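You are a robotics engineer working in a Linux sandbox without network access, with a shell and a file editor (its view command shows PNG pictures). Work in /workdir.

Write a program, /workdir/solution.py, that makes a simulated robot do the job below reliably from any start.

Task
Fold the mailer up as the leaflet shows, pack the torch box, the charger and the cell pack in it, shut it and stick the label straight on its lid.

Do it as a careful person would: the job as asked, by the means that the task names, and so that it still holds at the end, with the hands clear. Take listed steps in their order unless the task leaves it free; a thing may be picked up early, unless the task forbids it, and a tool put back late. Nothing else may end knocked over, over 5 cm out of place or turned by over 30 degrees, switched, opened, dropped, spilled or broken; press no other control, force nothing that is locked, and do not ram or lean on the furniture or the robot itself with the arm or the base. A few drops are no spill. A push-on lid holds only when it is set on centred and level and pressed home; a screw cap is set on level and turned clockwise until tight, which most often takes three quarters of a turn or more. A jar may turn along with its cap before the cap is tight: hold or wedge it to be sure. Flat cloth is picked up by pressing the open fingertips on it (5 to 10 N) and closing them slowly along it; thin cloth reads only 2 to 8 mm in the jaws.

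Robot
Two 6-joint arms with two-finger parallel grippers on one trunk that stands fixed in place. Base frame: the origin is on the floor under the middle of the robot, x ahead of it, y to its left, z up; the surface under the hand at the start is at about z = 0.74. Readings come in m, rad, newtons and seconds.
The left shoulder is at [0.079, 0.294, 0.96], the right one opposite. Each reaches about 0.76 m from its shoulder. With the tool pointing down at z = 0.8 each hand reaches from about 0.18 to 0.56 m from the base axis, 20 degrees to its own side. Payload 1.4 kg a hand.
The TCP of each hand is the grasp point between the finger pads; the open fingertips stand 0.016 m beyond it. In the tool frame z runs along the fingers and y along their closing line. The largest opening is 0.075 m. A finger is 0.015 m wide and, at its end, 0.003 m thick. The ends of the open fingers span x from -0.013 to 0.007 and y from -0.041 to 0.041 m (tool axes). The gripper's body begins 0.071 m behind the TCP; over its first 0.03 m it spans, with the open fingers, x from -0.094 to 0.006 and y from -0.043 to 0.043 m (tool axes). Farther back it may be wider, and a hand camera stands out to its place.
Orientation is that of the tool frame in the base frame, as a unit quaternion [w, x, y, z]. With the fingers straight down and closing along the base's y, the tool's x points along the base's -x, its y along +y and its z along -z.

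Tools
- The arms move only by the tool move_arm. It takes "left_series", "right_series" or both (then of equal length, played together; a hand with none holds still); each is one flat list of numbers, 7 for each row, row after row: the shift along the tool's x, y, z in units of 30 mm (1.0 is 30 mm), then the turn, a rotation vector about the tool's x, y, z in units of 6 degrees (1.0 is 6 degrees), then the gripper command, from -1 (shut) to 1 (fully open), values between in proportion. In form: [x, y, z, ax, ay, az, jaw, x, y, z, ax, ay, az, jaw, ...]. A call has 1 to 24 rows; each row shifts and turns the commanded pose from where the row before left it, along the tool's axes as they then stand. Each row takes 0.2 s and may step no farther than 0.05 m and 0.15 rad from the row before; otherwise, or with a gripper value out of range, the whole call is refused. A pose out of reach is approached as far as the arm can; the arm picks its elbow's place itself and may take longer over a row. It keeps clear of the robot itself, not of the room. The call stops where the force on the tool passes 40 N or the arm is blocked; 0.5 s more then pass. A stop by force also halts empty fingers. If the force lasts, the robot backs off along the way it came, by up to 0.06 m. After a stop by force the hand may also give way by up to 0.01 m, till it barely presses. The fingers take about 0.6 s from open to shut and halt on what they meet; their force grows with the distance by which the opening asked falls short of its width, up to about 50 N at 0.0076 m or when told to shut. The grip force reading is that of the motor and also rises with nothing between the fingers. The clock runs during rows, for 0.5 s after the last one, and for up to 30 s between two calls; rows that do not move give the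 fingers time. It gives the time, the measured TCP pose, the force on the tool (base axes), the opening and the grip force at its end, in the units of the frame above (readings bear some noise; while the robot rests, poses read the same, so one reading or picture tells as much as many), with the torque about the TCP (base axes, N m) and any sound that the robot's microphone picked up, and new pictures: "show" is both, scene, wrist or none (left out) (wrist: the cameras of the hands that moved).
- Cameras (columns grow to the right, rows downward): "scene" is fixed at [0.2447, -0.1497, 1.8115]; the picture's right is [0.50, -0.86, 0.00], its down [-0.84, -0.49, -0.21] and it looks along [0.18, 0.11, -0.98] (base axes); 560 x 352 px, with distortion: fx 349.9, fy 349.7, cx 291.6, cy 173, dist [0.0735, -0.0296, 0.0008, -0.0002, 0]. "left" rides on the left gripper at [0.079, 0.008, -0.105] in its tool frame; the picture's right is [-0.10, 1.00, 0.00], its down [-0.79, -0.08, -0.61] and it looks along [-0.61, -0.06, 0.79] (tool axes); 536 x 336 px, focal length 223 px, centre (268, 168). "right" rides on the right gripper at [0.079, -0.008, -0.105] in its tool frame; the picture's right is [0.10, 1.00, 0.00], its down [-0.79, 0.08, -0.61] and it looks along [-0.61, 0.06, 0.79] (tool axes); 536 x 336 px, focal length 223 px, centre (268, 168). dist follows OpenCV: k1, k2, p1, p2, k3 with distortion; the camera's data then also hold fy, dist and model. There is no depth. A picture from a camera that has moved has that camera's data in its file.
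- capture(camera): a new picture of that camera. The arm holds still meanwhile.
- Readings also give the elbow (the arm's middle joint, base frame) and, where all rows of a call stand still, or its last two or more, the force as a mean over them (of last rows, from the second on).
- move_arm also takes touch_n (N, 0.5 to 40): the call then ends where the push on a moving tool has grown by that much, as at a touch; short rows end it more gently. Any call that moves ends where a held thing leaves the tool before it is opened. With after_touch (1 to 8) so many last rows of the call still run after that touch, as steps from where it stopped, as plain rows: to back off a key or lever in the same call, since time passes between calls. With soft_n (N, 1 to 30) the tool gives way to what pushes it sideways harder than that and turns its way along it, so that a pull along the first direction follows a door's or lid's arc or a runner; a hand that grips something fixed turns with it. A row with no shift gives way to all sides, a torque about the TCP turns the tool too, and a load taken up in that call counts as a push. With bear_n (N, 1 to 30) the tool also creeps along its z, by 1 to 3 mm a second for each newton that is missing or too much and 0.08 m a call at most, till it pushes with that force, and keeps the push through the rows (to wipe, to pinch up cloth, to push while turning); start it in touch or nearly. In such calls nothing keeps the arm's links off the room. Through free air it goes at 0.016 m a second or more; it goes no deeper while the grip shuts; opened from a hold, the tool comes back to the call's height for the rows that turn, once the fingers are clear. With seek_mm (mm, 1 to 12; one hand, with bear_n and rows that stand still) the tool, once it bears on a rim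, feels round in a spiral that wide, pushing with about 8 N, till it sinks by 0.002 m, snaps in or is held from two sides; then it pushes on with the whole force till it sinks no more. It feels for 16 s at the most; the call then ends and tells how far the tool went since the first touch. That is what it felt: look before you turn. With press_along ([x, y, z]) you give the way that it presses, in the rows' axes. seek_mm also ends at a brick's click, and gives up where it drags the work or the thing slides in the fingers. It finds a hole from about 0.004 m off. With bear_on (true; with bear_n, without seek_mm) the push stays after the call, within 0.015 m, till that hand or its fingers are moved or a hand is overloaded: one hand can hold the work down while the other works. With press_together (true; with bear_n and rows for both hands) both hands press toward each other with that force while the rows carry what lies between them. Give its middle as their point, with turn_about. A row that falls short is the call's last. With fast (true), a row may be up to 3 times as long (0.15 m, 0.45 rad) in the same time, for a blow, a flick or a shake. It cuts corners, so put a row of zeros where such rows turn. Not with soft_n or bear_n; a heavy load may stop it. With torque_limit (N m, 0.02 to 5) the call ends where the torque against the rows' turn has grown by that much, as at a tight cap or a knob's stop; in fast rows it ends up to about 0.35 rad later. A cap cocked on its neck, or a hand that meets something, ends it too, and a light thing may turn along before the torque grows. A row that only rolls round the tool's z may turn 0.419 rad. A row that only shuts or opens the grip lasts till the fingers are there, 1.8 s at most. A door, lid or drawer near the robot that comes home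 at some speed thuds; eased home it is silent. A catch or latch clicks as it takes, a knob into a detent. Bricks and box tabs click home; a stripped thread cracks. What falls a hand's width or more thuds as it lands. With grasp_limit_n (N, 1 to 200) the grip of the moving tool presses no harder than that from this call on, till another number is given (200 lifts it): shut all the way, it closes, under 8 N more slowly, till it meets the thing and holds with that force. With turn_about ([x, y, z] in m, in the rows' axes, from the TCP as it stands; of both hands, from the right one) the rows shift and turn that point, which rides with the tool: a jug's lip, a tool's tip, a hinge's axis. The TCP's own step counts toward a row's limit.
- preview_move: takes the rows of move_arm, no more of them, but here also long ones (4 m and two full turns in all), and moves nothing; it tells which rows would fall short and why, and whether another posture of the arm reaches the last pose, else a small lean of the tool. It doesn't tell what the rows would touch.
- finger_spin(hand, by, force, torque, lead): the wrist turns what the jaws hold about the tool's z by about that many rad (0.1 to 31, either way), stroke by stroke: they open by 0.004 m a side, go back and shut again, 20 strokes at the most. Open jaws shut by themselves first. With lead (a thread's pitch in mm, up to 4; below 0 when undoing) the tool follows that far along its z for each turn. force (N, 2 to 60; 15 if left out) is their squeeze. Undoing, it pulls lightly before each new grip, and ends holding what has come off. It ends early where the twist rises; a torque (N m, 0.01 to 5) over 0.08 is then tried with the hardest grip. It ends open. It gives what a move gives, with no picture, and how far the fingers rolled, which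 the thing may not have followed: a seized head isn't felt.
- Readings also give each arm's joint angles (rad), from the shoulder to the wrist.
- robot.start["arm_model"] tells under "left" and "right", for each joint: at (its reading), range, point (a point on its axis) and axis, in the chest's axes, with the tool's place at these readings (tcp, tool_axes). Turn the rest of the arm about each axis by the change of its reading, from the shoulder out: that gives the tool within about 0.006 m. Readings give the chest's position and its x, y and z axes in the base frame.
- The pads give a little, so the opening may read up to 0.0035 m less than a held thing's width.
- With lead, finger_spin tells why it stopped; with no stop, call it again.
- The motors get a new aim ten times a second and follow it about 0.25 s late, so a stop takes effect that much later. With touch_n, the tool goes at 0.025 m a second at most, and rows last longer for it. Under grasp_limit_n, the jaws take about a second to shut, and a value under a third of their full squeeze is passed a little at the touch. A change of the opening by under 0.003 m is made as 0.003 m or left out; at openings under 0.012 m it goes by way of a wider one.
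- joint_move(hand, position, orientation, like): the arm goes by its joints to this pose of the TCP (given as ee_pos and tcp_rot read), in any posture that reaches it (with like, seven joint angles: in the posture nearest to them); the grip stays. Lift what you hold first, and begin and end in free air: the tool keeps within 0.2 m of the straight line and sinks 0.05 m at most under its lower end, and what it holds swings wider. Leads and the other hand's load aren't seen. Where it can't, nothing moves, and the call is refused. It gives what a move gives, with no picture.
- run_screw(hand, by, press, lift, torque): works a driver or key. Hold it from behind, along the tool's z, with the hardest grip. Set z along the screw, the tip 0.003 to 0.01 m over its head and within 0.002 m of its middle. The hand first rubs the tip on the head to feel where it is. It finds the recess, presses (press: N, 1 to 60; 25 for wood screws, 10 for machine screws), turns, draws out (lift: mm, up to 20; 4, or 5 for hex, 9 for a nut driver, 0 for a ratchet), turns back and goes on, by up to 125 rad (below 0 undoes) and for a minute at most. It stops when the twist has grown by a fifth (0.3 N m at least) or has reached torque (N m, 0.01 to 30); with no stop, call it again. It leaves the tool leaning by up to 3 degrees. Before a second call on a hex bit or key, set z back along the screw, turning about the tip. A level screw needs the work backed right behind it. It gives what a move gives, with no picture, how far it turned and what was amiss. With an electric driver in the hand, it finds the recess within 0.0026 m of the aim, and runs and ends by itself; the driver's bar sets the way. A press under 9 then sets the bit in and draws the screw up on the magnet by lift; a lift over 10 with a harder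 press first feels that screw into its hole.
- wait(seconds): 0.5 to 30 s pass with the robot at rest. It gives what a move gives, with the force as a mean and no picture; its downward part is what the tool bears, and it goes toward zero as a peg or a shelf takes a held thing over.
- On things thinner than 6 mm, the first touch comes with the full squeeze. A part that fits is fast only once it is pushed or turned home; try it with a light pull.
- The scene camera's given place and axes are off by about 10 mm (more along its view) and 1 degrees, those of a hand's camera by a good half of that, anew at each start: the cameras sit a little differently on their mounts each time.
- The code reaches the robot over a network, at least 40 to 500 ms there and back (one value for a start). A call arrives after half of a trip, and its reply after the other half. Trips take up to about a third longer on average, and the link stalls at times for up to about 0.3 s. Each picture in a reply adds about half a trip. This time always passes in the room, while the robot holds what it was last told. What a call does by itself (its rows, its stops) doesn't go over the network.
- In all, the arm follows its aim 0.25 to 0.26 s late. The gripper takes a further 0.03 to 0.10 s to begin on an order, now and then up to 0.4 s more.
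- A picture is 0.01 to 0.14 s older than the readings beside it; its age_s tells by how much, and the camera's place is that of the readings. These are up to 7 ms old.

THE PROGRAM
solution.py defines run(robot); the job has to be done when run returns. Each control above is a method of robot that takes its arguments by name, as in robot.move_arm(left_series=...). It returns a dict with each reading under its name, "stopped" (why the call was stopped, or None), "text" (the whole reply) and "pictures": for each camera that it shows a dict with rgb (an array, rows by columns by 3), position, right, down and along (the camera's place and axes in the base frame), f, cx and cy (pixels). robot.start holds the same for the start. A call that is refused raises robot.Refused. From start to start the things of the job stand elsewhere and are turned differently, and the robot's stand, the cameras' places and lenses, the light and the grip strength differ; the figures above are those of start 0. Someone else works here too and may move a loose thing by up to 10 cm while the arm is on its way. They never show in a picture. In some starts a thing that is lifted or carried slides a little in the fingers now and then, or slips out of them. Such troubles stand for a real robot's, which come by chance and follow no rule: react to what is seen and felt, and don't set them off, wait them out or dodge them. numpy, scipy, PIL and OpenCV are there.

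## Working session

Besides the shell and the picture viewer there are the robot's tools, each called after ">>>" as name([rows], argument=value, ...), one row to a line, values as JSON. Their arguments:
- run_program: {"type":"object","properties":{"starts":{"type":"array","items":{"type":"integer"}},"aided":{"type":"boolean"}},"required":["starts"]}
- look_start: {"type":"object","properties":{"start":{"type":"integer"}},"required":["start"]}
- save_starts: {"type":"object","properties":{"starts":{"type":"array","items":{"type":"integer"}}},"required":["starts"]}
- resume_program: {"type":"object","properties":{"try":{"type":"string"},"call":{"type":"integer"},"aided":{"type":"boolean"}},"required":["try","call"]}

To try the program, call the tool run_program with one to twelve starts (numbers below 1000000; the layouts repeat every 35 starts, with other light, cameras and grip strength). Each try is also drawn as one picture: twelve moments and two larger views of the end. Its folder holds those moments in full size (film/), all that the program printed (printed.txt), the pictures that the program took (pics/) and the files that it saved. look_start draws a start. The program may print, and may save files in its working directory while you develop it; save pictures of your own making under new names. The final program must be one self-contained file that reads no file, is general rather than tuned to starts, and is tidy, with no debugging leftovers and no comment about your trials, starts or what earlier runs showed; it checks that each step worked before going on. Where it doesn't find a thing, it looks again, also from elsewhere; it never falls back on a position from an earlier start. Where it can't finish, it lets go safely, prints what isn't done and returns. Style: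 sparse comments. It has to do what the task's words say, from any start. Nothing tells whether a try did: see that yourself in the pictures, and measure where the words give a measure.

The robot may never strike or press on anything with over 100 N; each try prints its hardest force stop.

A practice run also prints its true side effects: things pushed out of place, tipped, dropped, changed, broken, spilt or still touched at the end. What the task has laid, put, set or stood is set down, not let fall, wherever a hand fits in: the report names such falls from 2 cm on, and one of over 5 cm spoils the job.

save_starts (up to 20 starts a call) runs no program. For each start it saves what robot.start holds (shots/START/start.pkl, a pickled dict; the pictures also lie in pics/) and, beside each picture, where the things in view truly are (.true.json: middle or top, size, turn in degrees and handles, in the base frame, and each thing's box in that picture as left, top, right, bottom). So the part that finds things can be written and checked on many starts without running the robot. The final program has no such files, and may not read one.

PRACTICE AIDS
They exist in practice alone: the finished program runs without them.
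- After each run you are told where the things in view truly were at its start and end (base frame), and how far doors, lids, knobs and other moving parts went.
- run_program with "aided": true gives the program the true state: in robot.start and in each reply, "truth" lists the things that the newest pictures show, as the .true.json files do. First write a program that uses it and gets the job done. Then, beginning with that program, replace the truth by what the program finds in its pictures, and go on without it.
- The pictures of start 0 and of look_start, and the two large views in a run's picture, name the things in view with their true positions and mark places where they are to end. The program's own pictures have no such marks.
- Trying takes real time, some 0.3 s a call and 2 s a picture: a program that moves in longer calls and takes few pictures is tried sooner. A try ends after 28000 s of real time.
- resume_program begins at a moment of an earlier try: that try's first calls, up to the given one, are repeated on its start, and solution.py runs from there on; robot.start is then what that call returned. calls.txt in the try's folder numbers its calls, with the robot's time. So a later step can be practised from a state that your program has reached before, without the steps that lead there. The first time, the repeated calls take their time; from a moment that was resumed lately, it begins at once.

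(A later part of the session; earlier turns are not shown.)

```bash
cd /workdir && cat job.py
```

```text
# The hand's lean along a back ear's way round its hinge, with the back wall at 55 and at 90 degrees.
EAR_ANGLES = (-18, 25, 70, 105, 140, 180)
EAR_TURNS = vec([(63, 15, -63), (35, 49, -61), (39, 59, -35), (33, 56, -8), (26, 45, 11), (26, 42, 32)],
                [(84, 14, -59), (48, 39, -50), (62, 52, -39), (43, 55, 2), (21, 42, 23), (11, 16, 44)])

# Rolling a side flap: the hand's swing and lean, its opening, the outer fingertip (mm), and its push inward and down (N).
ROLL = [(62, 40, 70, -135, 16, 36, 0, 0), (62, 40, 70, -100, 16, 38, 4, 0), (45, 43, 62, -100, 17, 38, 4, 4), (25, 47, 55, -100, 19, 35, 4, 6),
        (10, 50, 48, -100, 22, 28, 3, 8), (0, 50, 38, -100, 24, 22, 2, 9), (0, 50, 27, -100, 24, 21, 1, 7)]
ON_EARS = 0.55 * TIP + 0.45 * PALM
SAG = rad(11)


def sprung(side):
    """A side flap's hinges when it has been rolled in and has sprung open again."""
    return {side + 'o': 52, side + 't': 41, side + 'i': 70}


class Job(Sites):
    backed, stuck_at = False, None

    def until(self, what, done, step, tries=3):
        for _ in range(tries):
            if done():
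                return
            step()
        if not done():
            raise Stuck('could not ' + what)

    def land(self, hand, u, v, turn, finger=0):
        self.go(hand, self.at(hand, u, v, 16, turn, finger), step=0.02)
        self.go(hand, self.at(hand, u, v, -8, turn, finger), step=0.005, rest=1)
        return self.tip(hand, finger)[2]

    def pin(self, hand, u, v, turn, force=20):
        """Presses the blank on the table with a fingertip; true if it bears."""
        self.land(hand, u, v, turn)
        self.go(hand, self.pushing(hand, self.pose(hand), -EZ * force), step=0.012, tries=0)
        self.say('pin', hand)  #d
        if spread(self.cmd[hand], self.pose(hand)) < 0.015:
            self.unpin(hand)
            return False
        return True

    def unpin(self, hand, rise=0.04):
        self.go(hand, [raised(self.pose(hand), 0.003), raised(self.pose(hand), rise)], step=0.02)

    def on_panel(self, name, u, v, z=1.5, **angles):
        """Where a point of the flat blank now is (mm)."""
        return apply(fold({**self.angle, **angles})[name], vec(u, v, z) / 1000) * 1000

    def lift_ear(self):
        """Drags the left back ear up by its edge."""
        turn, finger, v = (90, 15, -12), 35, 85
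        at = lambda u, z: self.at(L, u, v, z, turn, finger)
        z = self.land(L, -165, v, turn, finger)
        self.go(L, [at(-165, z - 3), at(-121, z - 3)], step=0.008)
        self.go(L, [at(-117, z + 20), at(-105, z + 45)])
        self.go(L, at(-175, z + 45), step=0.02)
        self.look(['scene', L], 3, eLB=(15, 10), B=(0, 2))
        self.say('ear', L, z)  #d

    def raise_back(self):
        """Turns the back wall up a little by its ear, and presses the ear flat again."""
        pin = (-25, 25, (90, 22, -15))
        self.travel_both((self.at(L, -165, 85, 50, (90, 15, -12), 35), 0.07), (self.at(R, *pin[:2], 50, pin[2]), 0))
        if not (self.unmoved() and self.pin(R, *pin)):
            return
        self.until('lift an ear', lambda: self.angle['eLB'] > 12, self.lift_ear, 4)
        turn, finger, v = (90, -8, -42), 20, 92
        self.go(L, (self.at(L, -190, v, 40, turn, finger), 0.04))
        z = self.land(L, -172, v, turn, finger)
        self.go(L, [self.at(L, u, v, z + 1, turn, finger) for u in (-165, -116)], step=0.008)
        G = self.at(L, -104, v, z + 12, turn)
        self.go(L, (G, 0), step=0.004, rest=3, grasp_limit_n=30)
        self.say('grip', L, z)  #d
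        swing = lambda a: self.M @ fold({'B': a})['B'] @ inv(self.M) @ G
        self.go(L, [swing(a) for a in (15, 30, 45, 60, 45, 25)], step=0.008, turn=0.08)
        self.go(L, [(swing(25), 0.02), swing(25), swing(25) @ frame(-EZ * 0.07)], step=0.015)
        self.say('swung')  #d
        press = lambda v, z: self.at(L, -138, v, z, (90, 5, -20))
        self.go(L, [(press(74, 65), 0), press(74, 35)])
        self.go(L, press(77, 4), step=0.008, rest=1)
        self.say('flat', L)  #d
        self.go(L, [press(76, 40), press(85, 80)])
        self.unpin(R)
        self.look(B=(16, 8), eLB=(5, 8))
        self.say('raised')  #d

    def behind_lid(self, a, force=0, out=0):
        """A finger behind the lid, on its way round the back wall's hinge."""
        s, c, r = np.sin(rad(a)), np.cos(rad(a)), np.interp(a, [50, 100], [135, 112])
        turn = (90, np.interp(a, [0, 60], [20, 0]), np.interp(a, [25, 60], [-55, -70]))
        return self.at(L, np.interp(a, [0, 60], [-80, -58]) - out, 61.5 + r * c, r * s + 3, turn, 0, (0, -force * s, force * c))

    def leave_lid(self, *angles):
        exits = [T for T in (self.behind_lid(angles[-1], out=out) for out in (125, 100, 70, 40)) if self.reach(L, T) > 0.004]
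        self.go(L, [self.behind_lid(a) for a in angles] + exits[:1], step=0.025)

    def fold_back(self):
        """Gets a finger under the lid and lays the back wall well over."""
        turn, first = (0, -7, 36), max(1, self.angle['B'] - 30)
        v = next((v for v in (-42, -36, -30) if self.reach(R, forcing(R, self.at(R, -50, v, 0, turn), -EZ * 20, TIP)) > 0.004), -24)
        self.travel_both((raised(self.behind_lid(first, out=110), 0.04), 0), (self.at(R, -50, v, 50, turn), 0))
        if not (self.unmoved() and self.pin(R, -50, v, turn)):
            return
        self.go(L, [self.behind_lid(first + 6, out=95), self.behind_lid(first, out=80), self.behind_lid(first)], step=0.01)
        self.say('in', L)  #d
        self.go(L, [self.behind_lid(a, a / 40 * (a > 50)) for a in (10, 20, 30, 45, 60, 75, 90, 105, 120, 135) if a > first], step=0.02, rest=1)
        self.say(135, L)  #d
        self.leave_lid(120, 100, 80, 60, 45)
        self.unpin(R)
        self.look(shift=10, B=(65, 10), lid=(5, 6), tuck=(0, 4), eLB=(5, 6), eRB=(0, 3), wL=(5, 6))
        self.say('back')  #d

    def tip_over(self):
        """Lays the mailer on its back."""
        B = self.angle['B']

        def lid(a, before=5, u=-20):
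            s, c = np.sin(rad(a)), np.cos(rad(a))
            return self.at(L, u, 61.5 + 140 * c - before * s, 140 * s + before * c, (90, 42, 0))
        self.stand_off(R)
        self.travel(L, lid(B, 70, -40), 0)
        self.go(L, lid(B, 20))
        self.go(L, [lid(a) for a in (B - 15, B - 30, 20)], step=0.012)
        self.go(L, [self.at(L, -30, 160, 190, (90, 42, 0)), self.at(L, -220, 100, 230, (70, 30, 0))], step=0.04)
        self.look(shift=10, floor=(B - 6, 8), B=(B - 6, 8), lid=(0, 4))
        self.say('over')  #d

    def on_front(self, hand, bend=90, tilt=0, back=0):
        return self.at(hand, *self.on_panel('F', -62, -95.5, floor=tilt, F=bend), (0, 27, 90 - tilt - bend)) @ frame(-EZ * back)

    def fold_front(self):
        """Takes the front wall of the mailer that lies on its back, and brings it down upright."""
        self.until('tip the mailer over', lambda: self.angle['floor'] > 30, self.tip_over)
        t, F, B = (self.angle[k] for k in ('floor', 'F', 'B'))
        self.stand_off(L)
        self.travel(R, self.on_front(R, F, t, 0.07), 0.075)
        self.go(R, self.on_front(R, F, t), step=0.025)
        self.go(R, (self.on_front(R, F, t), 0), rest=4, grasp_limit_n=30)
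        self.say('grip', R)  #d
        if not self.holds(R, 0.003, 0.002):
            self.go(R, [(self.on_front(R, F, t), 0.075)] * 3 + [self.on_front(R, F, t, 0.07)])
            self.look(shift=15, otherwise={'floor': 0}, floor=(t, 15), B=(B, 8))
            return
        way, start = [], self.M
        for s in (0.2, 0.4, 0.6, 0.8, 1):
            self.M = blend(start, self.sites['left ears'], s * s)
            way.append(self.on_front(R, F + s * (90 - F), t * (1 - s) ** 1.7))
        way += [self.on_front(R, a) for a in (100, 110, 120, 128) if self.reach(R, self.on_front(R, a)) > 0.004]
        self.go(R, way, step=0.02, rest=1)
        self.say('over', len(way), R)  #d
        self.go(R, [*way[:4:-1], self.on_front(R, 80), self.on_front(R)], step=0.02)
        self.settle(R, self.on_front(R))
        self.say('down', R)  #d
        self.holder, self.grip = R, inv(self.M) @ self.on_front(R)
        self.follow()
        self.look(shift=8, otherwise={}, F=(90, 3), B=(B, 8), floor=(0, 2))
        self.take_hold(R)

    def hold_front(self, hand):
        """Takes the upright front wall, over from the other hand if that holds it."""
        self.travel(hand, self.on_front(hand, back=0.07), 0.04)
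        if not (self.holder or self.unmoved()):
            return
        self.go(hand, self.on_front(hand), step=0.02)
        self.settle(hand, self.on_front(hand), 1)
        self.go(hand, (self.cmd[hand], 0), rest=4, grasp_limit_n=30)
        self.say('taken', hand)  #d
        if not self.holds(hand, 0.003, 0.002):
            self.let_go(hand, 0.04, 0.07)
            self.look()
            return
        if self.holder:
            self.let_go(self.holder, 0.03, 0.07)
        self.take_hold(hand)

    def take_hold(self, hand):
        self.holder, self.grip = hand, inv(self.M) @ self.pose(hand)

    def follow(self):
        """The held mailer is where the hand has got to."""
        T = self.M @ self.grip
        D = self.pose(self.holder) @ inv(T)
        self.M = frame((apply(D, T[:3, 3]) - T[:3, 3]) * [1, 1, 0]) @ about(T[:3, 3], EZ * rotvec(D[:3, :3])[2]) @ self.M

    def carry(self, stage):
        """Slides the held mailer to a stage's site."""
        goal, hand = self.sites[stage], self.holder
        for near in (0.012, 0.025):
            if spread(self.M, goal) > near:
                if spread(self.M, goal) > 0.04:
                    self.stand_off(OTHER[hand])
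                self.go(hand, [raised(blend(self.M, goal, s) @ self.grip, 0.002) for s in (0.25, 0.5, 0.75, 1)], step=0.02)
                self.settle(hand, goal @ self.grip)
                self.follow()
                self.look(shift=12)
                self.say('carried', goal, hand)  #d
                self.take_hold(hand)

    def hold_side(self, hand, v=-8, z=25, lean=32):
        at = lambda z: self.at(hand, -95, v, z, (90, lean, 0))
        while lean > 10 and min(self.reach(hand, at(z)), self.reach(hand, at(95))) < 0.002:
            lean -= 7
        self.travel(hand, at(95), 0.034)
        if self.holder or self.unmoved():
            self.go(hand, at(z), step=0.02)
            self.go(hand, (at(z), 0), rest=6, grasp_limit_n=30)
            self.say('hold', hand)  #d
            if self.holds(hand, 0.0095, 0.004):
                self.take_hold(hand)
            else:
                self.let_go(hand, 0.034)
                self.look()

    def steady(self, hand, *grip):
        """Makes this hand the one that holds the box, by its side wall."""
        before = self.holder
        self.until('take hold of a side wall', lambda: self.holder == hand, lambda: self.hold_side(hand, *grip))
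        if before == OTHER[hand]:
            self.let_go(before, 0.03)

    def bracing(self, level, force):
        """The holder's command against a push on the box (N, in the mailer's frame)."""
        return self.pushing(self.holder, level, -self.M[:3, :3] @ force)

    def let_go(self, hand, jaw=0.04, back=0):
        T = self.pose(hand)
        self.go(hand, [T, (T, jaw), T, T, T @ frame(-EZ * back) if back else raised(T, 0.075)], step=0.025)
        if self.holder == hand:
            self.holder = None

    def round_ear(self, hand, wall, psi, rho=None):
        """A finger on an ear that stands at the angle psi."""
        v, rho = (np.interp(psi, [30, 110], [87, 80]), rho or 42) if wall == 'B' else (-91.5, rho or 38)
        turn = (0, 32, np.interp(psi, [0, 90], [10, 0]))
        if wall == 'B':
            turns = EAR_TURNS[0] + (EAR_TURNS[1] - EAR_TURNS[0]) * np.clip((self.angle['B'] - 55) / 35, 0, 1)
            turn = [np.interp(psi, EAR_ANGLES, column) for column in turns.T]
        u, v, z = self.on_panel(wall, -95 - rho * np.cos(rad(psi)), v, 1.5 + rho * np.sin(rad(psi)))
        offers = [self.at(hand, u, v + max(0, 15 - z), max(z, 15), turn + vec(swing, 0, 0)) for swing in (0, 8, 16, 24)]
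        return max(offers, key=lambda T: min(self.reach(hand, T), 0.012))

    def fold_ear(self, hand, wall):
        name, wing = f'e{hand[0].upper()}{wall}', 'w' + hand[0].upper()
        way = lambda *a: self.round_ear(hand, wall, *a)
        first = max(self.angle[name] - 22, -18) if wall == 'B' else self.angle[name] - 30
        if wall == 'B':
            self.travel(hand, raised(way(first + 8, 100), 0.02), 0)
            self.go(hand, way(first + 4, 78), step=0.01)
            self.settle(hand, way(first + 4, 78), 1)
            self.go(hand, self.cmd[hand] @ inv(way(first + 4, 78)) @ way(first), step=0.01)
            self.say('behind', hand)  #d
        else:
            self.travel(hand, raised(way(first), 0.06), 0)
        arc = np.linspace(first, 182 if wall == 'B' else 190, 11)
        for part in (arc[:5], arc[5:8], arc[8:]):
            self.go(hand, [way(a) for a in part], step=0.012)
            self.say('arc', spread(self.pose(hand), self.cmd[hand]), hand)  #d
            if self.stopped or spread(self.pose(hand), self.cmd[hand]) > 0.028:
                self.say('blocked', hand)  #d
                self.go(hand, [self.pose(hand), self.pose(hand) @ frame(-EZ * 0.08)], step=0.02)
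                self.follow()
                self.stand_off(hand)
                self.look(shift=10, otherwise={name: 70, wing: 40}, **{k: (self.angle[k], 15) for k in ('B', name, wing)})
                return
        self.go(hand, [way(160), way(130), way(130) @ frame(-EZ * 0.08) if wall == 'B' else raised(way(130), 0.06)], step=0.02)
        self.follow()
        self.look(['scene', hand], 3, hand, B=(self.angle['B'] - 4, 8), **{name: (88, 12)})
        self.say('off')  #d

    def fold_ears(self, hand):
        for wall in 'BF':
            self.until('fold in an ear', lambda: self.angle[f'e{hand[0].upper()}{wall}'] > 72, lambda: self.fold_ear(hand, wall), 5)

    def hold_ears(self):
        """The right hand sets the back wall upright by its ear, which brings its palm down on the front ear."""
        def swing(a, lean):
            return self.M @ fold({'B': a - 96})['B'] @ inv(self.M) @ self.at(R, -95, 30, 12, (90, 53 + lean, 0))
        self.until('fold in an ear', lambda: self.angle['eRF'] > 82, lambda: self.fold_ear(R, 'F'))
        B = self.angle['B']
        lean = next((a for a in (0, 10, 20) if all(self.reach(R, swing(B, a) @ frame(-EZ * d)) > 0.004 for d in (0, 0.07))), 30)
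        self.travel(R, swing(B, lean) @ frame(-EZ * 0.07), 0.036)
        self.go(R, swing(B, lean), step=0.015)
        self.settle(R, swing(B, lean), 1)
        self.go(R, (self.cmd[R], 0), rest=4, grasp_limit_n=40)
        self.say('ear held', lean, R, self.hinge_z())  #d
        if self.holds(R, 0.003, 0.002):
            way = [self.pushing(R, swing(B + s * (96 - 1.5 * lean - B), lean), -EZ * 3 * s) for s in (0.25, 0.5, 0.75, 1)]
            self.go(R, way, step=0.008, turn=0.07)
            self.say('swung', R, self.hinge_z())  #d
            if not lean:
                self.go(R, self.pushing(R, swing(96, 0), -EZ * 14, ON_EARS), step=0.012, rest=2)
                self.follow()
                self.look(shift=4, B=(88, 8), F=(90, 3))
                self.say('palm', R, self.hinge_z())  #d
                if self.angle['B'] > 82:
                    self.let_go(L, 0.04, 0.07)
                    self.take_hold(R)
                    return
        self.let_go(R, 0.036, 0.075)
        self.follow()
        self.look(B=(58, 12), eRF=(86, 8))

    def ease_wing(self, hand):
        """Pushes a wing back, out of the side flap's way."""
        def at(angle):
            a = rad(angle)
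            return self.at(hand, *self.on_panel('lid', -87 - 41 * np.cos(max(a, 0)), 195, 41 * np.sin(a) + 6), (90, 55, 0))
        name = 'w' + hand[0].upper()
        first = min(self.angle[name], 70) + 35
        self.travel(hand, frame(-self.M[:3, 1] * 0.02) @ at(first), 0)
        self.go(hand, [at(a) for a in np.linspace(first, -48, 5)] + [at(40)], step=0.012)
        self.angle.update({name: 0, 'lid': self.angle['lid'] - 6})
        self.say('eased', hand)  #d

    def under_flap(self, hand, a, r=100, jaw=0):
        turn = (90, np.interp(a, [15, 65], [25, 40]), -60)
        return self.at(hand, -101 - r * np.cos(rad(a)), 16, 2 + r * np.sin(rad(a)), turn, -jaw / 2), jaw / 1000

    def raise_flap(self, hand):
        """The holder tilts the mailer, so that a finger gets under the side flap; the jaws then open beneath it."""
        n, level, under = hand[0].upper(), self.cmd[self.holder], lambda *a: self.under_flap(hand, *a)
        tilted = about(apply(self.M, EX * 0.099 * SIDE[hand]), self.M[:3, 1] * rad(8) * SIDE[hand]) @ level
        first = np.clip(self.angle[n + 'o'] - 12, 0, 50)
        self.travel(hand, *under(12 + first, 165))
        self.move(**{hand: under(3.5 + first, 160), self.holder: tilted}, step=0.015, rest=1)
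        self.say('tilted', hand)  #d
        self.go(hand, under(6 + first, 105), step=0.015)
        self.say('in', hand)  #d
        self.move(**{hand: [under(20 + 0.6 * first), under(35 + 0.3 * first)], self.holder: level}, step=0.015)
        self.go(hand, [under(50), under(65)] + [under(65, 100, jaw) for jaw in (14, 28, 42, 56, 70)], step=0.015)
        self.follow()
        self.look(['scene', hand], 3, **{n + 'o': (58, 12)}, **{n + p: (max(self.angle[n + p], 9), 8) for p in 'ti'})
        self.say('up', hand)  #d

    def bear(self, force):
        """The right hand bears on the ears, with a grip that lets them turn."""
        self.go(R, self.pushing(R, self.pose(R), -EZ * force, ON_EARS), step=0.012, rest=3, grasp_limit_n=14)
        return apply(self.pose(R), ON_EARS)[2]

    def ease_walls(self):
        """Lets the front and back walls lean out a little: the side wall's top only just fits between them."""
        low = self.bear(14)
        self.say('borne', R)  #d
        for force in (3, 1, 0, -1):
            high = self.bear(force)
            self.say('ease', high - low, R)  #d
            if high > low + 0.0022:
                break

    def roll_side(self, hand):
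        """One finger stands behind the outer wall, the other rolls the rest of the flap over it and down; true if it went down."""
        n, holder, heavier = hand[0].upper(), self.holder, 0
        if hand == L or self.angle['w' + n] > 5 or self.angle[n + 'o'] > 20:
            self.ease_wing(hand)
        self.raise_flap(hand)
        if self.angle[n + 'o'] < 35:
            return False
        if hand == L:
            self.ease_walls()
        level = self.cmd[holder]
        for k, (side, lean, jaw, u, v, z, inward, down) in enumerate(ROLL):
            for _ in range(3):
                way = self.at(hand, u, v, z, (90, lean, -side), jaw / 2, (inward, 0, -down - heavier)), jaw / 1000
                self.insist(**{hand: way, holder: self.bracing(level, EX * SIDE[hand] * inward)}, step=0.012)
                self.say(side, jaw, heavier, hand)  #d
                got = self.tip(hand, jaw / 2)
                heavier = np.clip(heavier + 0.2 * (got[2] - z), -4, 9) if down else 0
                if got[2] < z + 8 or not down:
                    break
            caught = k == 1 and self.tip(hand)[0] < -104
            if caught:
                break
        self.go(holder, level, step=0.012)
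        rolled = not caught and got[2] < z + 16
        if not rolled:
            self.go(holder, (level, 0), grasp_limit_n=40)
            self.go(hand, [self.pose(hand), self.under_flap(hand, 75, 120, 70), self.under_flap(hand, 60, 170, 70)], step=0.015)
        self.follow()
        if not rolled:
            self.look(otherwise=sprung(n), **{n + 'o': (55, 20), n + 't': (15, 20), n + 'i': (10, 20), 'w' + n: (20, 15)})
            self.say('not rolled', caught)  #d
        return rolled

    def lock(self, hand):
        """Pinches the rolled wall and presses its tabs home with the palm."""
        at = lambda z, force=0, point=PALM: self.at(hand, -95, 24, z, (90, 50, 0), 0, (0, 0, -force), point)
        n, clicks = hand[0].upper(), self.clicks
        for _ in range(5):
            for squeeze in (25, 35, 48, 48, 48):
                self.insist(**{hand: (at(21), 0)}, step=0.008, rest=6, grasp_limit_n=squeeze)
                self.say('pinch', squeeze, hand)  #d
                if self.width(hand) < 0.0108:
                    break
            if self.width(hand) < 0.004:
                break
            for force in (8, 16, 22, 27) if self.width(hand) < 0.013 else ():
                self.go(hand, (at(14, force), 0), step=0.01, rest=5, grasp_limit_n=10)
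                self.say('palm', force, hand)  #d
                if self.clicks > clicks + 1 or self.stopped:
                    break
                if hand == L and force == 16:
                    self.bear(12)
            if self.clicks > clicks:
                break
            if hand == L:
                self.ease_walls()
            self.go(hand, [at(20), (at(20), 0.032), at(20), at(18, 12, TIP)], step=0.012, rest=2)
            self.say('again', hand)  #d
        self.go(hand, [at(20), (at(20), 0.034), at(20), raised(at(20), 0.07)], step=0.02)
        if hand == L and self.clicks == clicks:
            self.go(R, (self.cmd[R], 0), grasp_limit_n=40)
        self.follow()
        hinges = {n + 'o': (90, 8), n + 't': (82, 8), n + 'i': (98, 12), f'e{n}F': (90, 2), f'e{n}B': (90, 2)}
        self.look(otherwise=sprung(n) if self.clicks < clicks + 2 else {}, B=(88, 5), F=(89, 3), **hinges)
        self.say('locked', self.clicks - clicks)  #d

    def lock_side(self, hand):
        n = hand[0].upper()

        def step():
            if self.roll_side(hand):
                self.lock(hand)
        self.until('lock a side wall', lambda: self.angle[n + 't'] + self.angle[n + 'i'] > 165, step, 4)

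    def back_step(self):
        if self.angle['B'] > 10:
            self.fold_back()
        elif spread(self.M, self.sites['flat']) < 0.018:
            self.raise_back()
        else:
            self.slide(self.sites['flat'])

    def erect(self):
        self.until('fold up the back wall', lambda: self.angle['B'] > 50, self.back_step, 20)
        self.mark('back')  #d
        self.until('fold up the front wall', lambda: self.holder == R, self.fold_front)
        self.mark('front')  #d
        self.fold_ears(L)
        self.until('take over the front wall', lambda: self.holder == L, lambda: self.hold_front(L))
        self.carry('right ears')
        self.fold_ears(R)
        self.mark('ears')  #d
        self.carry('left side')
        self.until('set the back wall upright', lambda: self.holder == R, self.hold_ears, 5)
        self.mark('upright')  #d
        self.lock_side(L)
        self.mark('left')  #d
        self.steady(L)
        self.carry('right side')
        self.lock_side(R)
        self.mark('right')  #d
```

```bash
cd /workdir && cat job2.py
```

```text
    def fetch(self):
        """Brings the open box back to where it is packed and shut."""
        self.until('take hold of the box', lambda: self.holder == L, lambda: self.hold_front(L))
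        self.carry('packing')
        self.let_go(L, 0.034)
        for hand in HANDS:
            self.stand_off(hand)
        self.look()

    def in_box(self, T, height):
        return (np.abs(apply(inv(self.M), T[:3, 3])) < [0.08, 0.05, height]).all()

    def lower_in(self, hand, T, shove):
        """Lowers the held item to T (the hand's pose in the mailer's frame) and slides it in from the right by `shove`."""
        above = lambda: frame(self.M[:3, 0] * shove + EZ * 0.08) @ self.M @ T
        self.approach(**{hand: lambda: (above(), 0)})
        self.settle(hand, above())
        self.go(hand, raised(self.cmd[hand], -0.068), step=0.015)
        if shove:
            self.go(hand, frame(-self.M[:3, 0] * shove) @ self.cmd[hand], step=0.008)
        self.go(hand, raised(self.cmd[hand], -0.015), step=0.005, rest=1)
        self.say('put', hand)  #d
        if not self.in_box(self.pose(hand), 0.055):
            self.go(hand, raised(self.pose(hand), 0.03), step=0.015)

    def pack(self, name, u, shove):
        """Sets an item on the mailer's floor at u."""
        if spread(self.M, self.sites['packing']) > 0.045:
            self.fetch()
        if self.in_box(self.find(name), 0.01):
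            self.packed.append(name)
            return
        margin, hand, G = self.best_grasp(name, [self.things[name]], grasps((35, 30, 40)))
        if margin < 0.002:
            self.park(name, card_balls(self.M, self.angle) + [0, 0, 0, 0.03])
            _, hand, G = self.best_grasp(name, [self.things[name]], grasps((35, 30, 40)))
        held = self.pick(hand, name, G)
        if held is None:
            return
        place = flat(u, 0.005, np.pi * (G[1, 0] > 0), 0.003)
        try:
            self.lift(hand)
            self.until(f'get the {name} into the box', lambda: self.in_box(self.pose(hand), 0.055), lambda: self.lower_in(hand, place @ held, shove))
            self.release(hand, name, self.M @ place, 0.085)
            self.record('packed', CAMERAS, name=name)  #d
            self.say('at', self.true_place(name))  #d
            self.packed.append(name)
        except Slipped:
            self.lose(hand, name)
        self.stand_off(hand)

    def riding(self, panel, G, **angles):
        """The pose G, given for the upright lid, carried along with `panel`."""
        return self.M @ fold({**self.angle, **angles})[panel] @ inv(fold({'B': 90})[panel]) @ inv(self.M) @ G

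    def grip_edge(self, hand, panel, G, jaw):
        """Takes a panel of the standing lid from above, with fingers that never lean toward the robot."""
        def pose(rise=0):
            T = self.riding(panel, G)
            back = max(0.03 - T[:3, 2] @ self.M[:3, 1], 0)
            return about(apply(T, TIP), self.M[:3, 0] * back) @ T @ frame(-EZ * rise)
        self.travel(hand, pose(0.055), jaw)
        self.look(**{name: (self.angle[name], 6) for name in ('lid', panel)})
        self.go(hand, [pose(0.05), pose()], step=0.02)
        self.go(hand, (pose(), 0), rest=6, grasp_limit_n=32)
        self.say('grip', hand)  #d
        if not self.holds(hand, 0.003, 0.002):
            self.let_go(hand, jaw, 0.055)
            self.look(**{name: (self.angle[name], 12) for name in ('lid', panel)})
            return False
        return True

    def bend_wing(self, hand):
        """Gives a wing a first bend, by its top edge."""
        name, G = 'w' + hand[0].upper(), lambda: self.at(hand, -124, 61.5, 146, (0, 30, 0))
        pose = lambda wing, rise=0: self.riding(name, G(), B=90, lid=0, **{name: wing}) @ frame(-EZ * rise)
        if self.grip_edge(hand, name, G(), 0.05):
            self.go(hand, [pose(w) for w in (35, 50, 70, 85, 102, 80, 55) if self.reach(hand, pose(w)) > 0.003], step=0.012)
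            self.say('bent', hand)  #d
            self.go(hand, [(pose(*a), 0.025) for a in ((55,), (54,), (53,), (52, 0.06))], step=0.02)
            self.follow()
            self.look(lid=(0, 6), **{name: (47, 10)})
            self.say('wing')  #d

    def pinch_wing(self, hand):
        """Sweeps a wing in from the side and pinches it against the lid, so that it stays square to it."""
        def pose(wing, r, behind, force=0, jaw=None):
            jaw = r * np.sin(rad(wing)) + behind + 3 if jaw is None else jaw
            p = self.on_panel('lid', -92 - r * np.cos(rad(wing)), 195, -behind)
            return self.at(hand, *p, (0, 57, self.angle['B'] + self.angle['lid'] - 90), max(jaw, 6) / 2, (force, 0, 0)), jaw / 1000

        def sweep(*way, **options):
            brace = [self.bracing(level, EX * SIDE[hand] * 0.6 * a[3]) for a in way]
            self.insist(**{hand: [pose(*a) for a in way], self.holder: brace}, **options)
            self.say(way[-1][0], hand)  #d
        level = self.cmd[self.holder]
        self.travel(hand, *pose(14, 62, 10))
        sweep((25, 38, 10, 0), (50, 36, 10, 1), (70, 38, 9, 3), step=0.008)
        sweep((90, 42, 8, 4), (115, 44, 5, 4), step=0.008)
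        sweep((135, 44, 2, 3), step=0.008)
        sweep((150, 40, 0, 2), (165, 37, 0, 1), (175, 36, 0, 0, 0), step=0.002, rest=4, grasp_limit_n=30)
        self.insist(**{hand: [pose(*a) for a in ((160, 38, 2), (135, 44, 6), (100, 42, 9), (70, 45, 10), (35, 66, 12))]}, step=0.008)
        self.follow()
        self.look(lid=(self.angle['lid'], 6), **{'w' + hand[0].upper(): (88, 8)})
        self.say('wing')  #d

    def backstop(self, u=-45, v=68, z=35):
        return self.at(R, u, v, z, (90, 4 + (v - 68) / 2, -38))

    def back_up(self):
        """Sets a finger behind the back wall."""
        if not self.backed:
            self.travel(R, self.backstop(-75, 90, 45), 0)
            self.go(R, [self.backstop(v=78), self.backstop()], step=0.015)
            self.backed = True

    def back_off(self):
        if self.backed:
            self.go(R, [self.backstop(v=82), self.backstop(-90, 90, 70)], step=0.02)
            self.backed = False

    def bend_tuck(self):
        """Bends the tuck flap forward by its edge, and the lid back under it."""
        G = lambda: self.at(L, -10, 61.5, 214, (0, 47, 0))
        grasp = lambda turn, lid, rise=0: self.riding('tuck', G(), B=90, lid=lid, tuck=turn - lid) @ frame(-EZ * rise)
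        if not self.grip_edge(L, 'tuck', G(), 0.06):
            return
        level, way = self.cmd[R], [(40, -13, 2), (55, -20, 3), (68, -26, 3.5), (77, -30, 3.5), (85, -32, 3.5)]
        way = [(self.pushing(L, grasp(*a), self.M[:3, 1] * force), force) for *a, force in way if self.reach(L, grasp(*a)) > 0.004]
        self.insist(left=[T for T, _ in way], right=[self.bracing(level, EY * 0.6 * force) for _, force in way], step=0.012)
        self.say('turned', len(way), L)  #d
        self.insist(left=[grasp(66, -15), grasp(62, 2)], right=level, step=0.012)
        self.go(L, [(grasp(62, 2), 0.03)] * 2 + [grasp(60, 2, 0.055)], step=0.02)
        self.follow()
        self.look(lid=(0, 8), tuck=(58, 10))
        self.mark('tuck')  #d

    def astride(self, lid, depth, jaw, behind=0, tilt=0, force=0, along=0):
        """The left hand over the lid's edge; its rear finger lies `depth` mm down the lid."""
        p = self.on_panel('lid', 6, 244 - depth, -behind, B=90, lid=lid)
        return self.at(L, *p, (0, 59, lid - tilt), max(jaw, 6) / 2, (0, along * 0.3, -force - along)), jaw / 1000

    def vee(self, lid, force):
        return self.astride(lid, 45, 50, 0, 28, force)

    def take_lid(self):
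        """Folds the tuck flap over until flap and lid lie between the fingers; true if they do."""
        _, v, z = self.on_panel('tuck', 0, 282, 0, tuck=min(self.angle['tuck'], 70))
        front = lambda v, z: self.at(L, 8, v, z, (8, 60, -24), -29)
        self.travel(L, front(v, z + 28), 0.058)
        self.go(L, [front(v, z + 8), front(min(v - 3, 14), 192)], step=0.008)
        self.say('landed', L)  #d
        self.go(L, self.astride(17, 17, 56, 0, 40, 1), step=0.008, rest=1)
        self.say('behind', L)  #d
        for way in ([(25, 54, 37, 2.5), (33, 52, 33, 4)], [(40, 50, 30, 4.5)]):
            self.insist(left=[self.astride(16, depth, jaw, 0, tilt, along=force) for depth, jaw, tilt, force in way], step=0.006)
            self.say(way[-1][0], L)  #d
        for force in (3, 4.5, 6, 7.5):
            self.insist(left=self.vee(14, force), step=0.005, rest=1)
            _, ahead, high = apply(inv(self.M) @ self.pose(L), TIP) - apply(inv(self.M) @ self.vee(14, 0)[0], TIP)
            self.say('vee', ahead, high, L)  #d
            if high < 0.006:
                break
        return abs(ahead) < 0.02 and high < 0.014

    def shut_lid(self):
        """Holds lid and tuck flap between the fingers, and brings them down into the box."""
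        self.let_go(R, 0.026)
        self.back_up()
        self.say('backed', R)  #d
        if not self.take_lid():
            self.insist(left=[self.vee(12, 0), self.astride(10, 30, 70, 10, 22), self.astride(6, -70, 70, 15, 10)], step=0.015)
            self.look(shift=12, lid=(8, 8), tuck=(60, 15))
            return
        for way in ([(20, 3), (28, 4), (40, 4)], [(54, 4), (68, 5)]):
            self.insist(left=[self.vee(*a) for a in way], step=0.01)
            self.say('lowered', way[-1][0], L)  #d
        for jaw, tilt in ((52, 39), (54, 50), (60, 60), (72, 66)):
            self.insist(left=self.astride(71, 48, jaw, 0, tilt, 6), step=0.006)
        self.say('tilted', L)  #d
        self.press_lid()

    def press_lid(self, force=16):
        self.go(L, [self.astride(90, 48, 72, 0, 85, f) for f in (6, force)], step=0.008, rest=3)
        self.say('pressed', L)  #d
        self.go(L, [self.astride(90, 48, 72, 10, 85), self.astride(90, 48, 72, 70, 85)], step=0.015)
        self.look(lid=(88, 8), tuck=(92, 3), wL=(90, 2), wR=(90, 2))
        self.say('shut')  #d

    def lid_step(self):
        if self.angle['lid'] > 60:
            self.travel(L, *self.astride(self.angle['lid'], 48, 72, 30, self.angle['lid'] - 5))
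            return self.press_lid(22)
        hand = R if self.angle['wR'] < 80 else L
        wing = self.angle['w' + hand[0].upper()]
        self.back_off()
        self.steady(OTHER[hand], -27, 40, 47)
        self.carry('packing')
        if wing < 32:
            self.bend_wing(hand)
        elif wing < 80:
            self.pinch_wing(hand)
        elif self.angle['tuck'] < 48:
            self.bend_tuck()
        else:
            self.shut_lid()

    def seat_wall(self, hand):
        """Presses a side wall's top down once more, since holding the box by it has drawn it up a little."""
        turns = [(back, 0, side) for back in (0, 25) for side in (0, 15, -15, 30, -30)]
        turn = max(turns, key=lambda turn: min(0.02, *(self.reach(hand, self.at(hand, -98, 0, z, turn)) for z in (20, 110))))
        at = lambda z, force=0: self.at(hand, -98, 0, z, turn, 0, (0, 0, -force))
        self.approach(**{hand: lambda: (at(100), 0)})
        self.go(hand, at(76), step=0.012)
        self.settle(hand, at(76), 1)
        off = self.cmd[hand] @ inv(at(76))
        self.go(hand, [off @ at(65, force) for force in (0, 8, 18)], step=0.008, rest=3)
        self.say('seat', turn, hand)  #d
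        self.go(hand, [off @ at(65), at(100)], step=0.015)
        self.stand_off(hand)

    def label_grip(self, P, style, bend, pitch, jaw=0, back=0):
        """The pose whose lower finger lies under a near corner of a label at P, turned up by `bend`."""
        corner, lean = style
        b, p, turn = rad(bend), rad(pitch), ori(90 - 90 * corner, lean, corner * (90 - pitch))
        tip = vec(30 * corner, -16 - 31.7 * np.cos(b), 31.7 * np.sin(b)) + (16 - back) * vec(0, np.cos(p), -np.sin(p))
        return P @ frame((tip + jaw / 2 * vec(0, np.sin(p), np.cos(p))) / 1000 - turn @ TIP, turn), jaw / 1000

    def label_place(self, style):
        return self.M @ frame([0.004 * (style[0] < 0), -0.002, 0.0645])

    def laying(self, style, slope, rise=0, back=0):
        """The held label slopes down to its far edge, which lies on the lid."""
        P = self.label_place(style)
        tilt = about(apply(P, [0, 0.0475, 0]), -P[:3, 0] * rad(slope))
        return raised(tilt @ self.label_grip(P, style, 22 - slope, 22 - slope, 0, back)[0], rise / 1000)

    def label_ways(self):
        """For each style of grip: the margin with which it takes the label, its pitch, and how far it can turn the label up."""
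        P = self.things['feeder'] @ LABEL_ON_FEEDER

        def ease(style, pitch, top):
            way = [(-14, pitch, 45, 70), (-14, pitch, 45), (pitch, pitch, 0), (top, top, 0), (top, top, 0, 50)]
            poses = [self.label_grip(P, style, *a)[0] for a in way]
            margin = min(0.03, *(self.reach(R, T) for T in poses + [frame(P[:3, :3] @ [0, 0.016, 0.02]) @ poses[3]]))
            return margin - 1e-4 * (abs(style[1] - 10) + abs(pitch - 35) + 4 * (88 - top) + 10 * style[0] + 10)
        styles = [(corner, lean) for corner in (-1, 1) for lean in range(-20, 35, 10)]
        return {s: max((ease(s, p, t), p, t) for p in (25, 35, 45, 55, 65, 72) for t in (88, 80, 72)) for s in styles}

    def label_margins(self, ways):
        """A function that tells each style's margin for a place of the box."""
        poses = {s: [inv(self.M) @ self.laying(s, *a) for a in ((22, 40), (2, 6, 30))] for s in sorted(ways, key=ways.get)[-7:]}
        return lambda M: {s: min(ways[s][0], *(self.reach(R, M @ T) for T in some)) + 0.1 * ways[s][0] for s, some in poses.items()}

    def peel(self, P):
        """Draws the gripped edge up and back over the label, rocking it, until the label gives; true if it does."""
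        def pose(ahead, up, roll):
            offers = [frame(P[:3, :3] @ [0, a, up]) @ about(apply(T, TIP), P[:3, 1] * rad(r)) @ T
                      for a in (ahead, ahead / 2, 0, -0.01) for r in (roll, 0)]
            return max(offers, key=lambda U: min(self.reach(R, U), 0.008))
        T = self.cmd[R]
        for ahead, up in ((0.012, 0.014), (0.022, 0.02), (0.032, 0.025), (0.04, 0.03)):
            way = [pose(0, 0.005, 0), pose(ahead / 2, up / 2, 8), pose(ahead, up, -8), pose(ahead, up, 0)]
            self.insist(right=way, step=0.004, turn=0.06, rest=2)
            risen = (apply(self.pose(R), TIP) - apply(T, TIP))[2]
            self.say('peel', up, risen, self.force(R), self.label_state())  #d
            if up > 0.015 and risen > up - 0.007:
                self.insist(right=[pose(0.012, 0.045, 0), pose(0, 0.07, 0), pose(0, 0.1, 0)], step=0.006)
                return True
        self.insist(right=[T, (T, 0.02), T, T @ frame(-EZ * 0.05)], step=0.006)
        return False

    def take_label(self):
        """Takes the label's free edge between the fingers and peels it off the feeder; gives the style of grip, or None."""
        self.stand_off(R)
        feeder = self.find('feeder')
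        label = feeder @ LABEL_ON_FEEDER
        ways = self.label_ways()
        margins = self.label_margins(ways)(self.M)
        style = max(margins, key=margins.get)
        _, pitch, top = ways[style]
        self.say('label', style, pitch, top, margins[style])  #d
        at = lambda *a: self.label_grip(label, style, *a)
        jaw = min(18 + 16 * np.tan(rad(pitch)) + 12 / np.cos(rad(pitch)), 75)
        if not self.hover(R, 'feeder', at(-14, pitch, jaw)[0], jaw / 1000) or norm((self.things['feeder'] - feeder)[:2, 3]) > 0.025:
            return None
        self.things['feeder'] = feeder
        self.go(R, at(-14, pitch, jaw, 30), step=0.015)
        self.settle(R, at(-14, pitch, jaw, 30)[0])
        off = self.cmd[R] @ inv(at(-14, pitch, jaw, 30)[0])
        shifted = lambda *way: [(off @ T, w) for T, w in (at(*a) for a in way)]
        self.go(R, shifted((-14, pitch, jaw)), step=0.01, rest=1)
        self.say('under', apply(inv(label) @ self.pose(R), TIP) * 1000, apply(inv(label) @ at(-14, pitch, jaw)[0], TIP) * 1000, self.label_state())  #d
        self.go(R, shifted(*[(b, pitch, jaw) for b in np.linspace(0, pitch, 4)]), step=0.005, rest=1)
        self.go(R, shifted(*[(pitch, pitch, w) for w in np.linspace(jaw, 0, 7)]), step=0.005, rest=3, grasp_limit_n=200)
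        self.go(R, shifted(*[(p, p) for p in np.linspace(pitch, top, 5)]), step=0.005, rest=1)
        self.say('gripped', self.width(R), self.label_state())  #d
        return style if self.peel(label) else None

    def see_label(self, P):
        """The shift and turn, from P, of the label that the scene picture shows over the lid; None if it shows none."""
        shot, step = self.shot('scene'), 0.0015
        px = shot.project(apply(P, np.dstack([*np.mgrid[-55:56, -55:56] * step, np.zeros((111, 111))])))
        table = np.median(self.plan_view(shot, shot.light)[self.bare])
        white = np.clip(5 * (shot.light / table - 1.05), 0, 1) * np.clip(2 - 8 * np.abs(shot.hue), 0, 1) * (1 - shot.hidden)
        votes, offers = shot.sample(white - np.clip(6 * shot.hue - 0.8, 0, 1) * (1 - shot.hidden), px, 0), []
        for yaw in rad(np.arange(-24, 25)):
            mask = np.zeros((89, 89), np.uint8)
            square = (SHAPE['label'][[0, 1, 3, 2]] @ rot(EZ * yaw).T)[:, 1::-1] / step + 44
            cv2.fillConvexPoly(mask, np.int32(16 * square), 255, cv2.LINE_AA, 4)
            _, score, _, (j, i) = cv2.minMaxLoc(cv2.matchTemplate(votes, np.float32(mask), cv2.TM_CCORR))
            offers.append((score / mask.sum(), (i - 11) * step, (j - 11) * step, yaw))
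        score, *place = max(offers)
        self.record('label', CAMERAS, P=P)  #d
        self.say('seen', score, flat(*place), self.label_state())  #d
        return flat(*place, 0) if score > 0.25 else None

    def lay_label(self, style):
        """Lays the label on from its far edge, pins it with the other hand, lets go and presses it down all over."""
        def press(u, v, z, force=0):
            u, v, _ = apply(inv(self.M) @ self.label_place(style), [u / 1000, v / 1000, 0]) * 1000
            return self.at(L, u, v, z, (90, 5, -28), 0, (0, 0, -force))
        flat_grip = self.label_grip(np.eye(4), style, 0, 0)[0]
        self.load[R] = placed(inv(flat_grip), vec(*[[u, v, 0, 0.008] for u in (-0.045, 0, 0.045) for v in (-0.045, 0, 0.045)]))
        self.approach(left=lambda: (self.at(L, -140, -40, 200, (0, 30, 0)), 0), right=lambda: (self.laying(style, 22, 40), 0))
        self.settle(R, self.laying(style, 22, 40))
        off, P = self.cmd[R] @ inv(self.laying(style, 22, 40)), self.label_place(style)
        slip = self.see_label(self.pose(R) @ inv(flat_grip) @ about(-EY * 0.03, -EX * SAG))
        self.load[R] = NOTHING
        if slip is None and self.spot('feeder', ['scene'], 0.14) is not None:
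            return
        if slip is not None and (norm(slip[:2, 3]) > 0.005 or abs(heading(slip)) > 0.05):
            off = off @ P @ inv(slip) @ inv(P)
        self.go(R, off @ self.laying(style, 22, 15), step=0.01)
        self.go(R, [off @ self.laying(style, a) for a in (22, 15, 8, 2)], step=0.004, rest=2)
        self.say(self.label_state())  #d
        self.travel(L, press(-25, 28, 100))
        self.go(L, [press(-25, 28, 75), press(-25, 28, 64), press(-25, 28, 64, 10)], step=0.008, rest=2)
        self.go(R, (off @ self.laying(style, 2, 6), 0.014), rest=3)
        self.go(R, [off @ self.laying(style, 2, *a) for a in ((3, 31), (45, 33))], step=0.006)
        self.go(L, [press(-25, 28, 64), press(-25, 28, 80)], step=0.01)
        self.stand_off(R)
        self.say(self.label_state())  #d
        for u, v in ((0, 32), (32, 32), (32, 0), (0, 0), (-32, 0), (-32, -32), (0, -32), (32, -32)):
            self.go(L, [press(u, v, 80), press(u, v, 64), press(u, v, 64, 10), press(u, v, 64, 10), press(u, v, 64), press(u, v, 80)], step=0.012)
        self.stand_off(L)
        self.look()
        self.stuck_at = self.see_label(self.label_place(style))

    def label_step(self):
        style = self.take_label()
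        if style:
            self.lay_label(style)

    def prepare(self):
        self.survey()
        self.mark('survey')  #d
        margins = self.label_margins(self.label_ways())
        self.plan(lambda M: max(margins(M).values()))
        self.mark('parked')  #d

    def fill(self):
        self.fetch()
        self.packed = []
        for name, u, shove in (('torch box', -0.036, 0), ('charger', -0.01, 0.025), ('cell pack', 0.037, 0)):
            self.until('pack the ' + name, lambda: name in self.packed, lambda: self.pack(name, u, shove), 6)
        self.mark('packed')  #d

    def shut(self):
        self.until('shut the lid', lambda: self.angle['lid'] > 84, self.lid_step, 14)
        self.back_off()
        self.stand_off(R)
        for hand in HANDS:
            self.seat_wall(hand)
        self.mark('shut')  #d

    def stick(self):
        self.until('stick the label on', lambda: self.stuck_at is not None, self.label_step, 5)
        self.mark('label')  #d
        if abs(heading(self.stuck_at)) > rad(10):
            raise Stuck('the label sticks askew')

    def clear_off(self):
        """Sets down what is carried, lets go of the mailer and takes the hands away."""
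        for hand in HANDS:
            try:
                if self.girth[hand]:
                    self.set_down(hand, *self.taken)
                self.load[hand] = NOTHING
                if spread(self.pose(hand), aside(hand)) > 0.03:
                    self.let_go(hand, max(self.width(hand), 0.03))
                    self.stand_off(hand)
            except (Stuck, Slipped, self.robot.Refused):
                print(f'The {hand} hand may not be clear.')


def run(robot):
    job = Job(robot)
    job.robot = Spy(robot)  #d
    steps = [('find the things', job.prepare), ('fold up the mailer', job.erect), ('pack the three items', job.fill),
             ('shut the lid', job.shut), ('stick the label straight on', job.stick)]
    for k, (_, step) in enumerate(steps):
        try:
            step()
        except Done: return print('budget')  #d
        except Exception as trouble:
            print(traceback.format_exc(limit=-3), file=LOG)  #d
            print(f'Stopped: {trouble}. Not done:', '; '.join(what for what, _ in steps[k:]))
            break
    job.clear_off()
```

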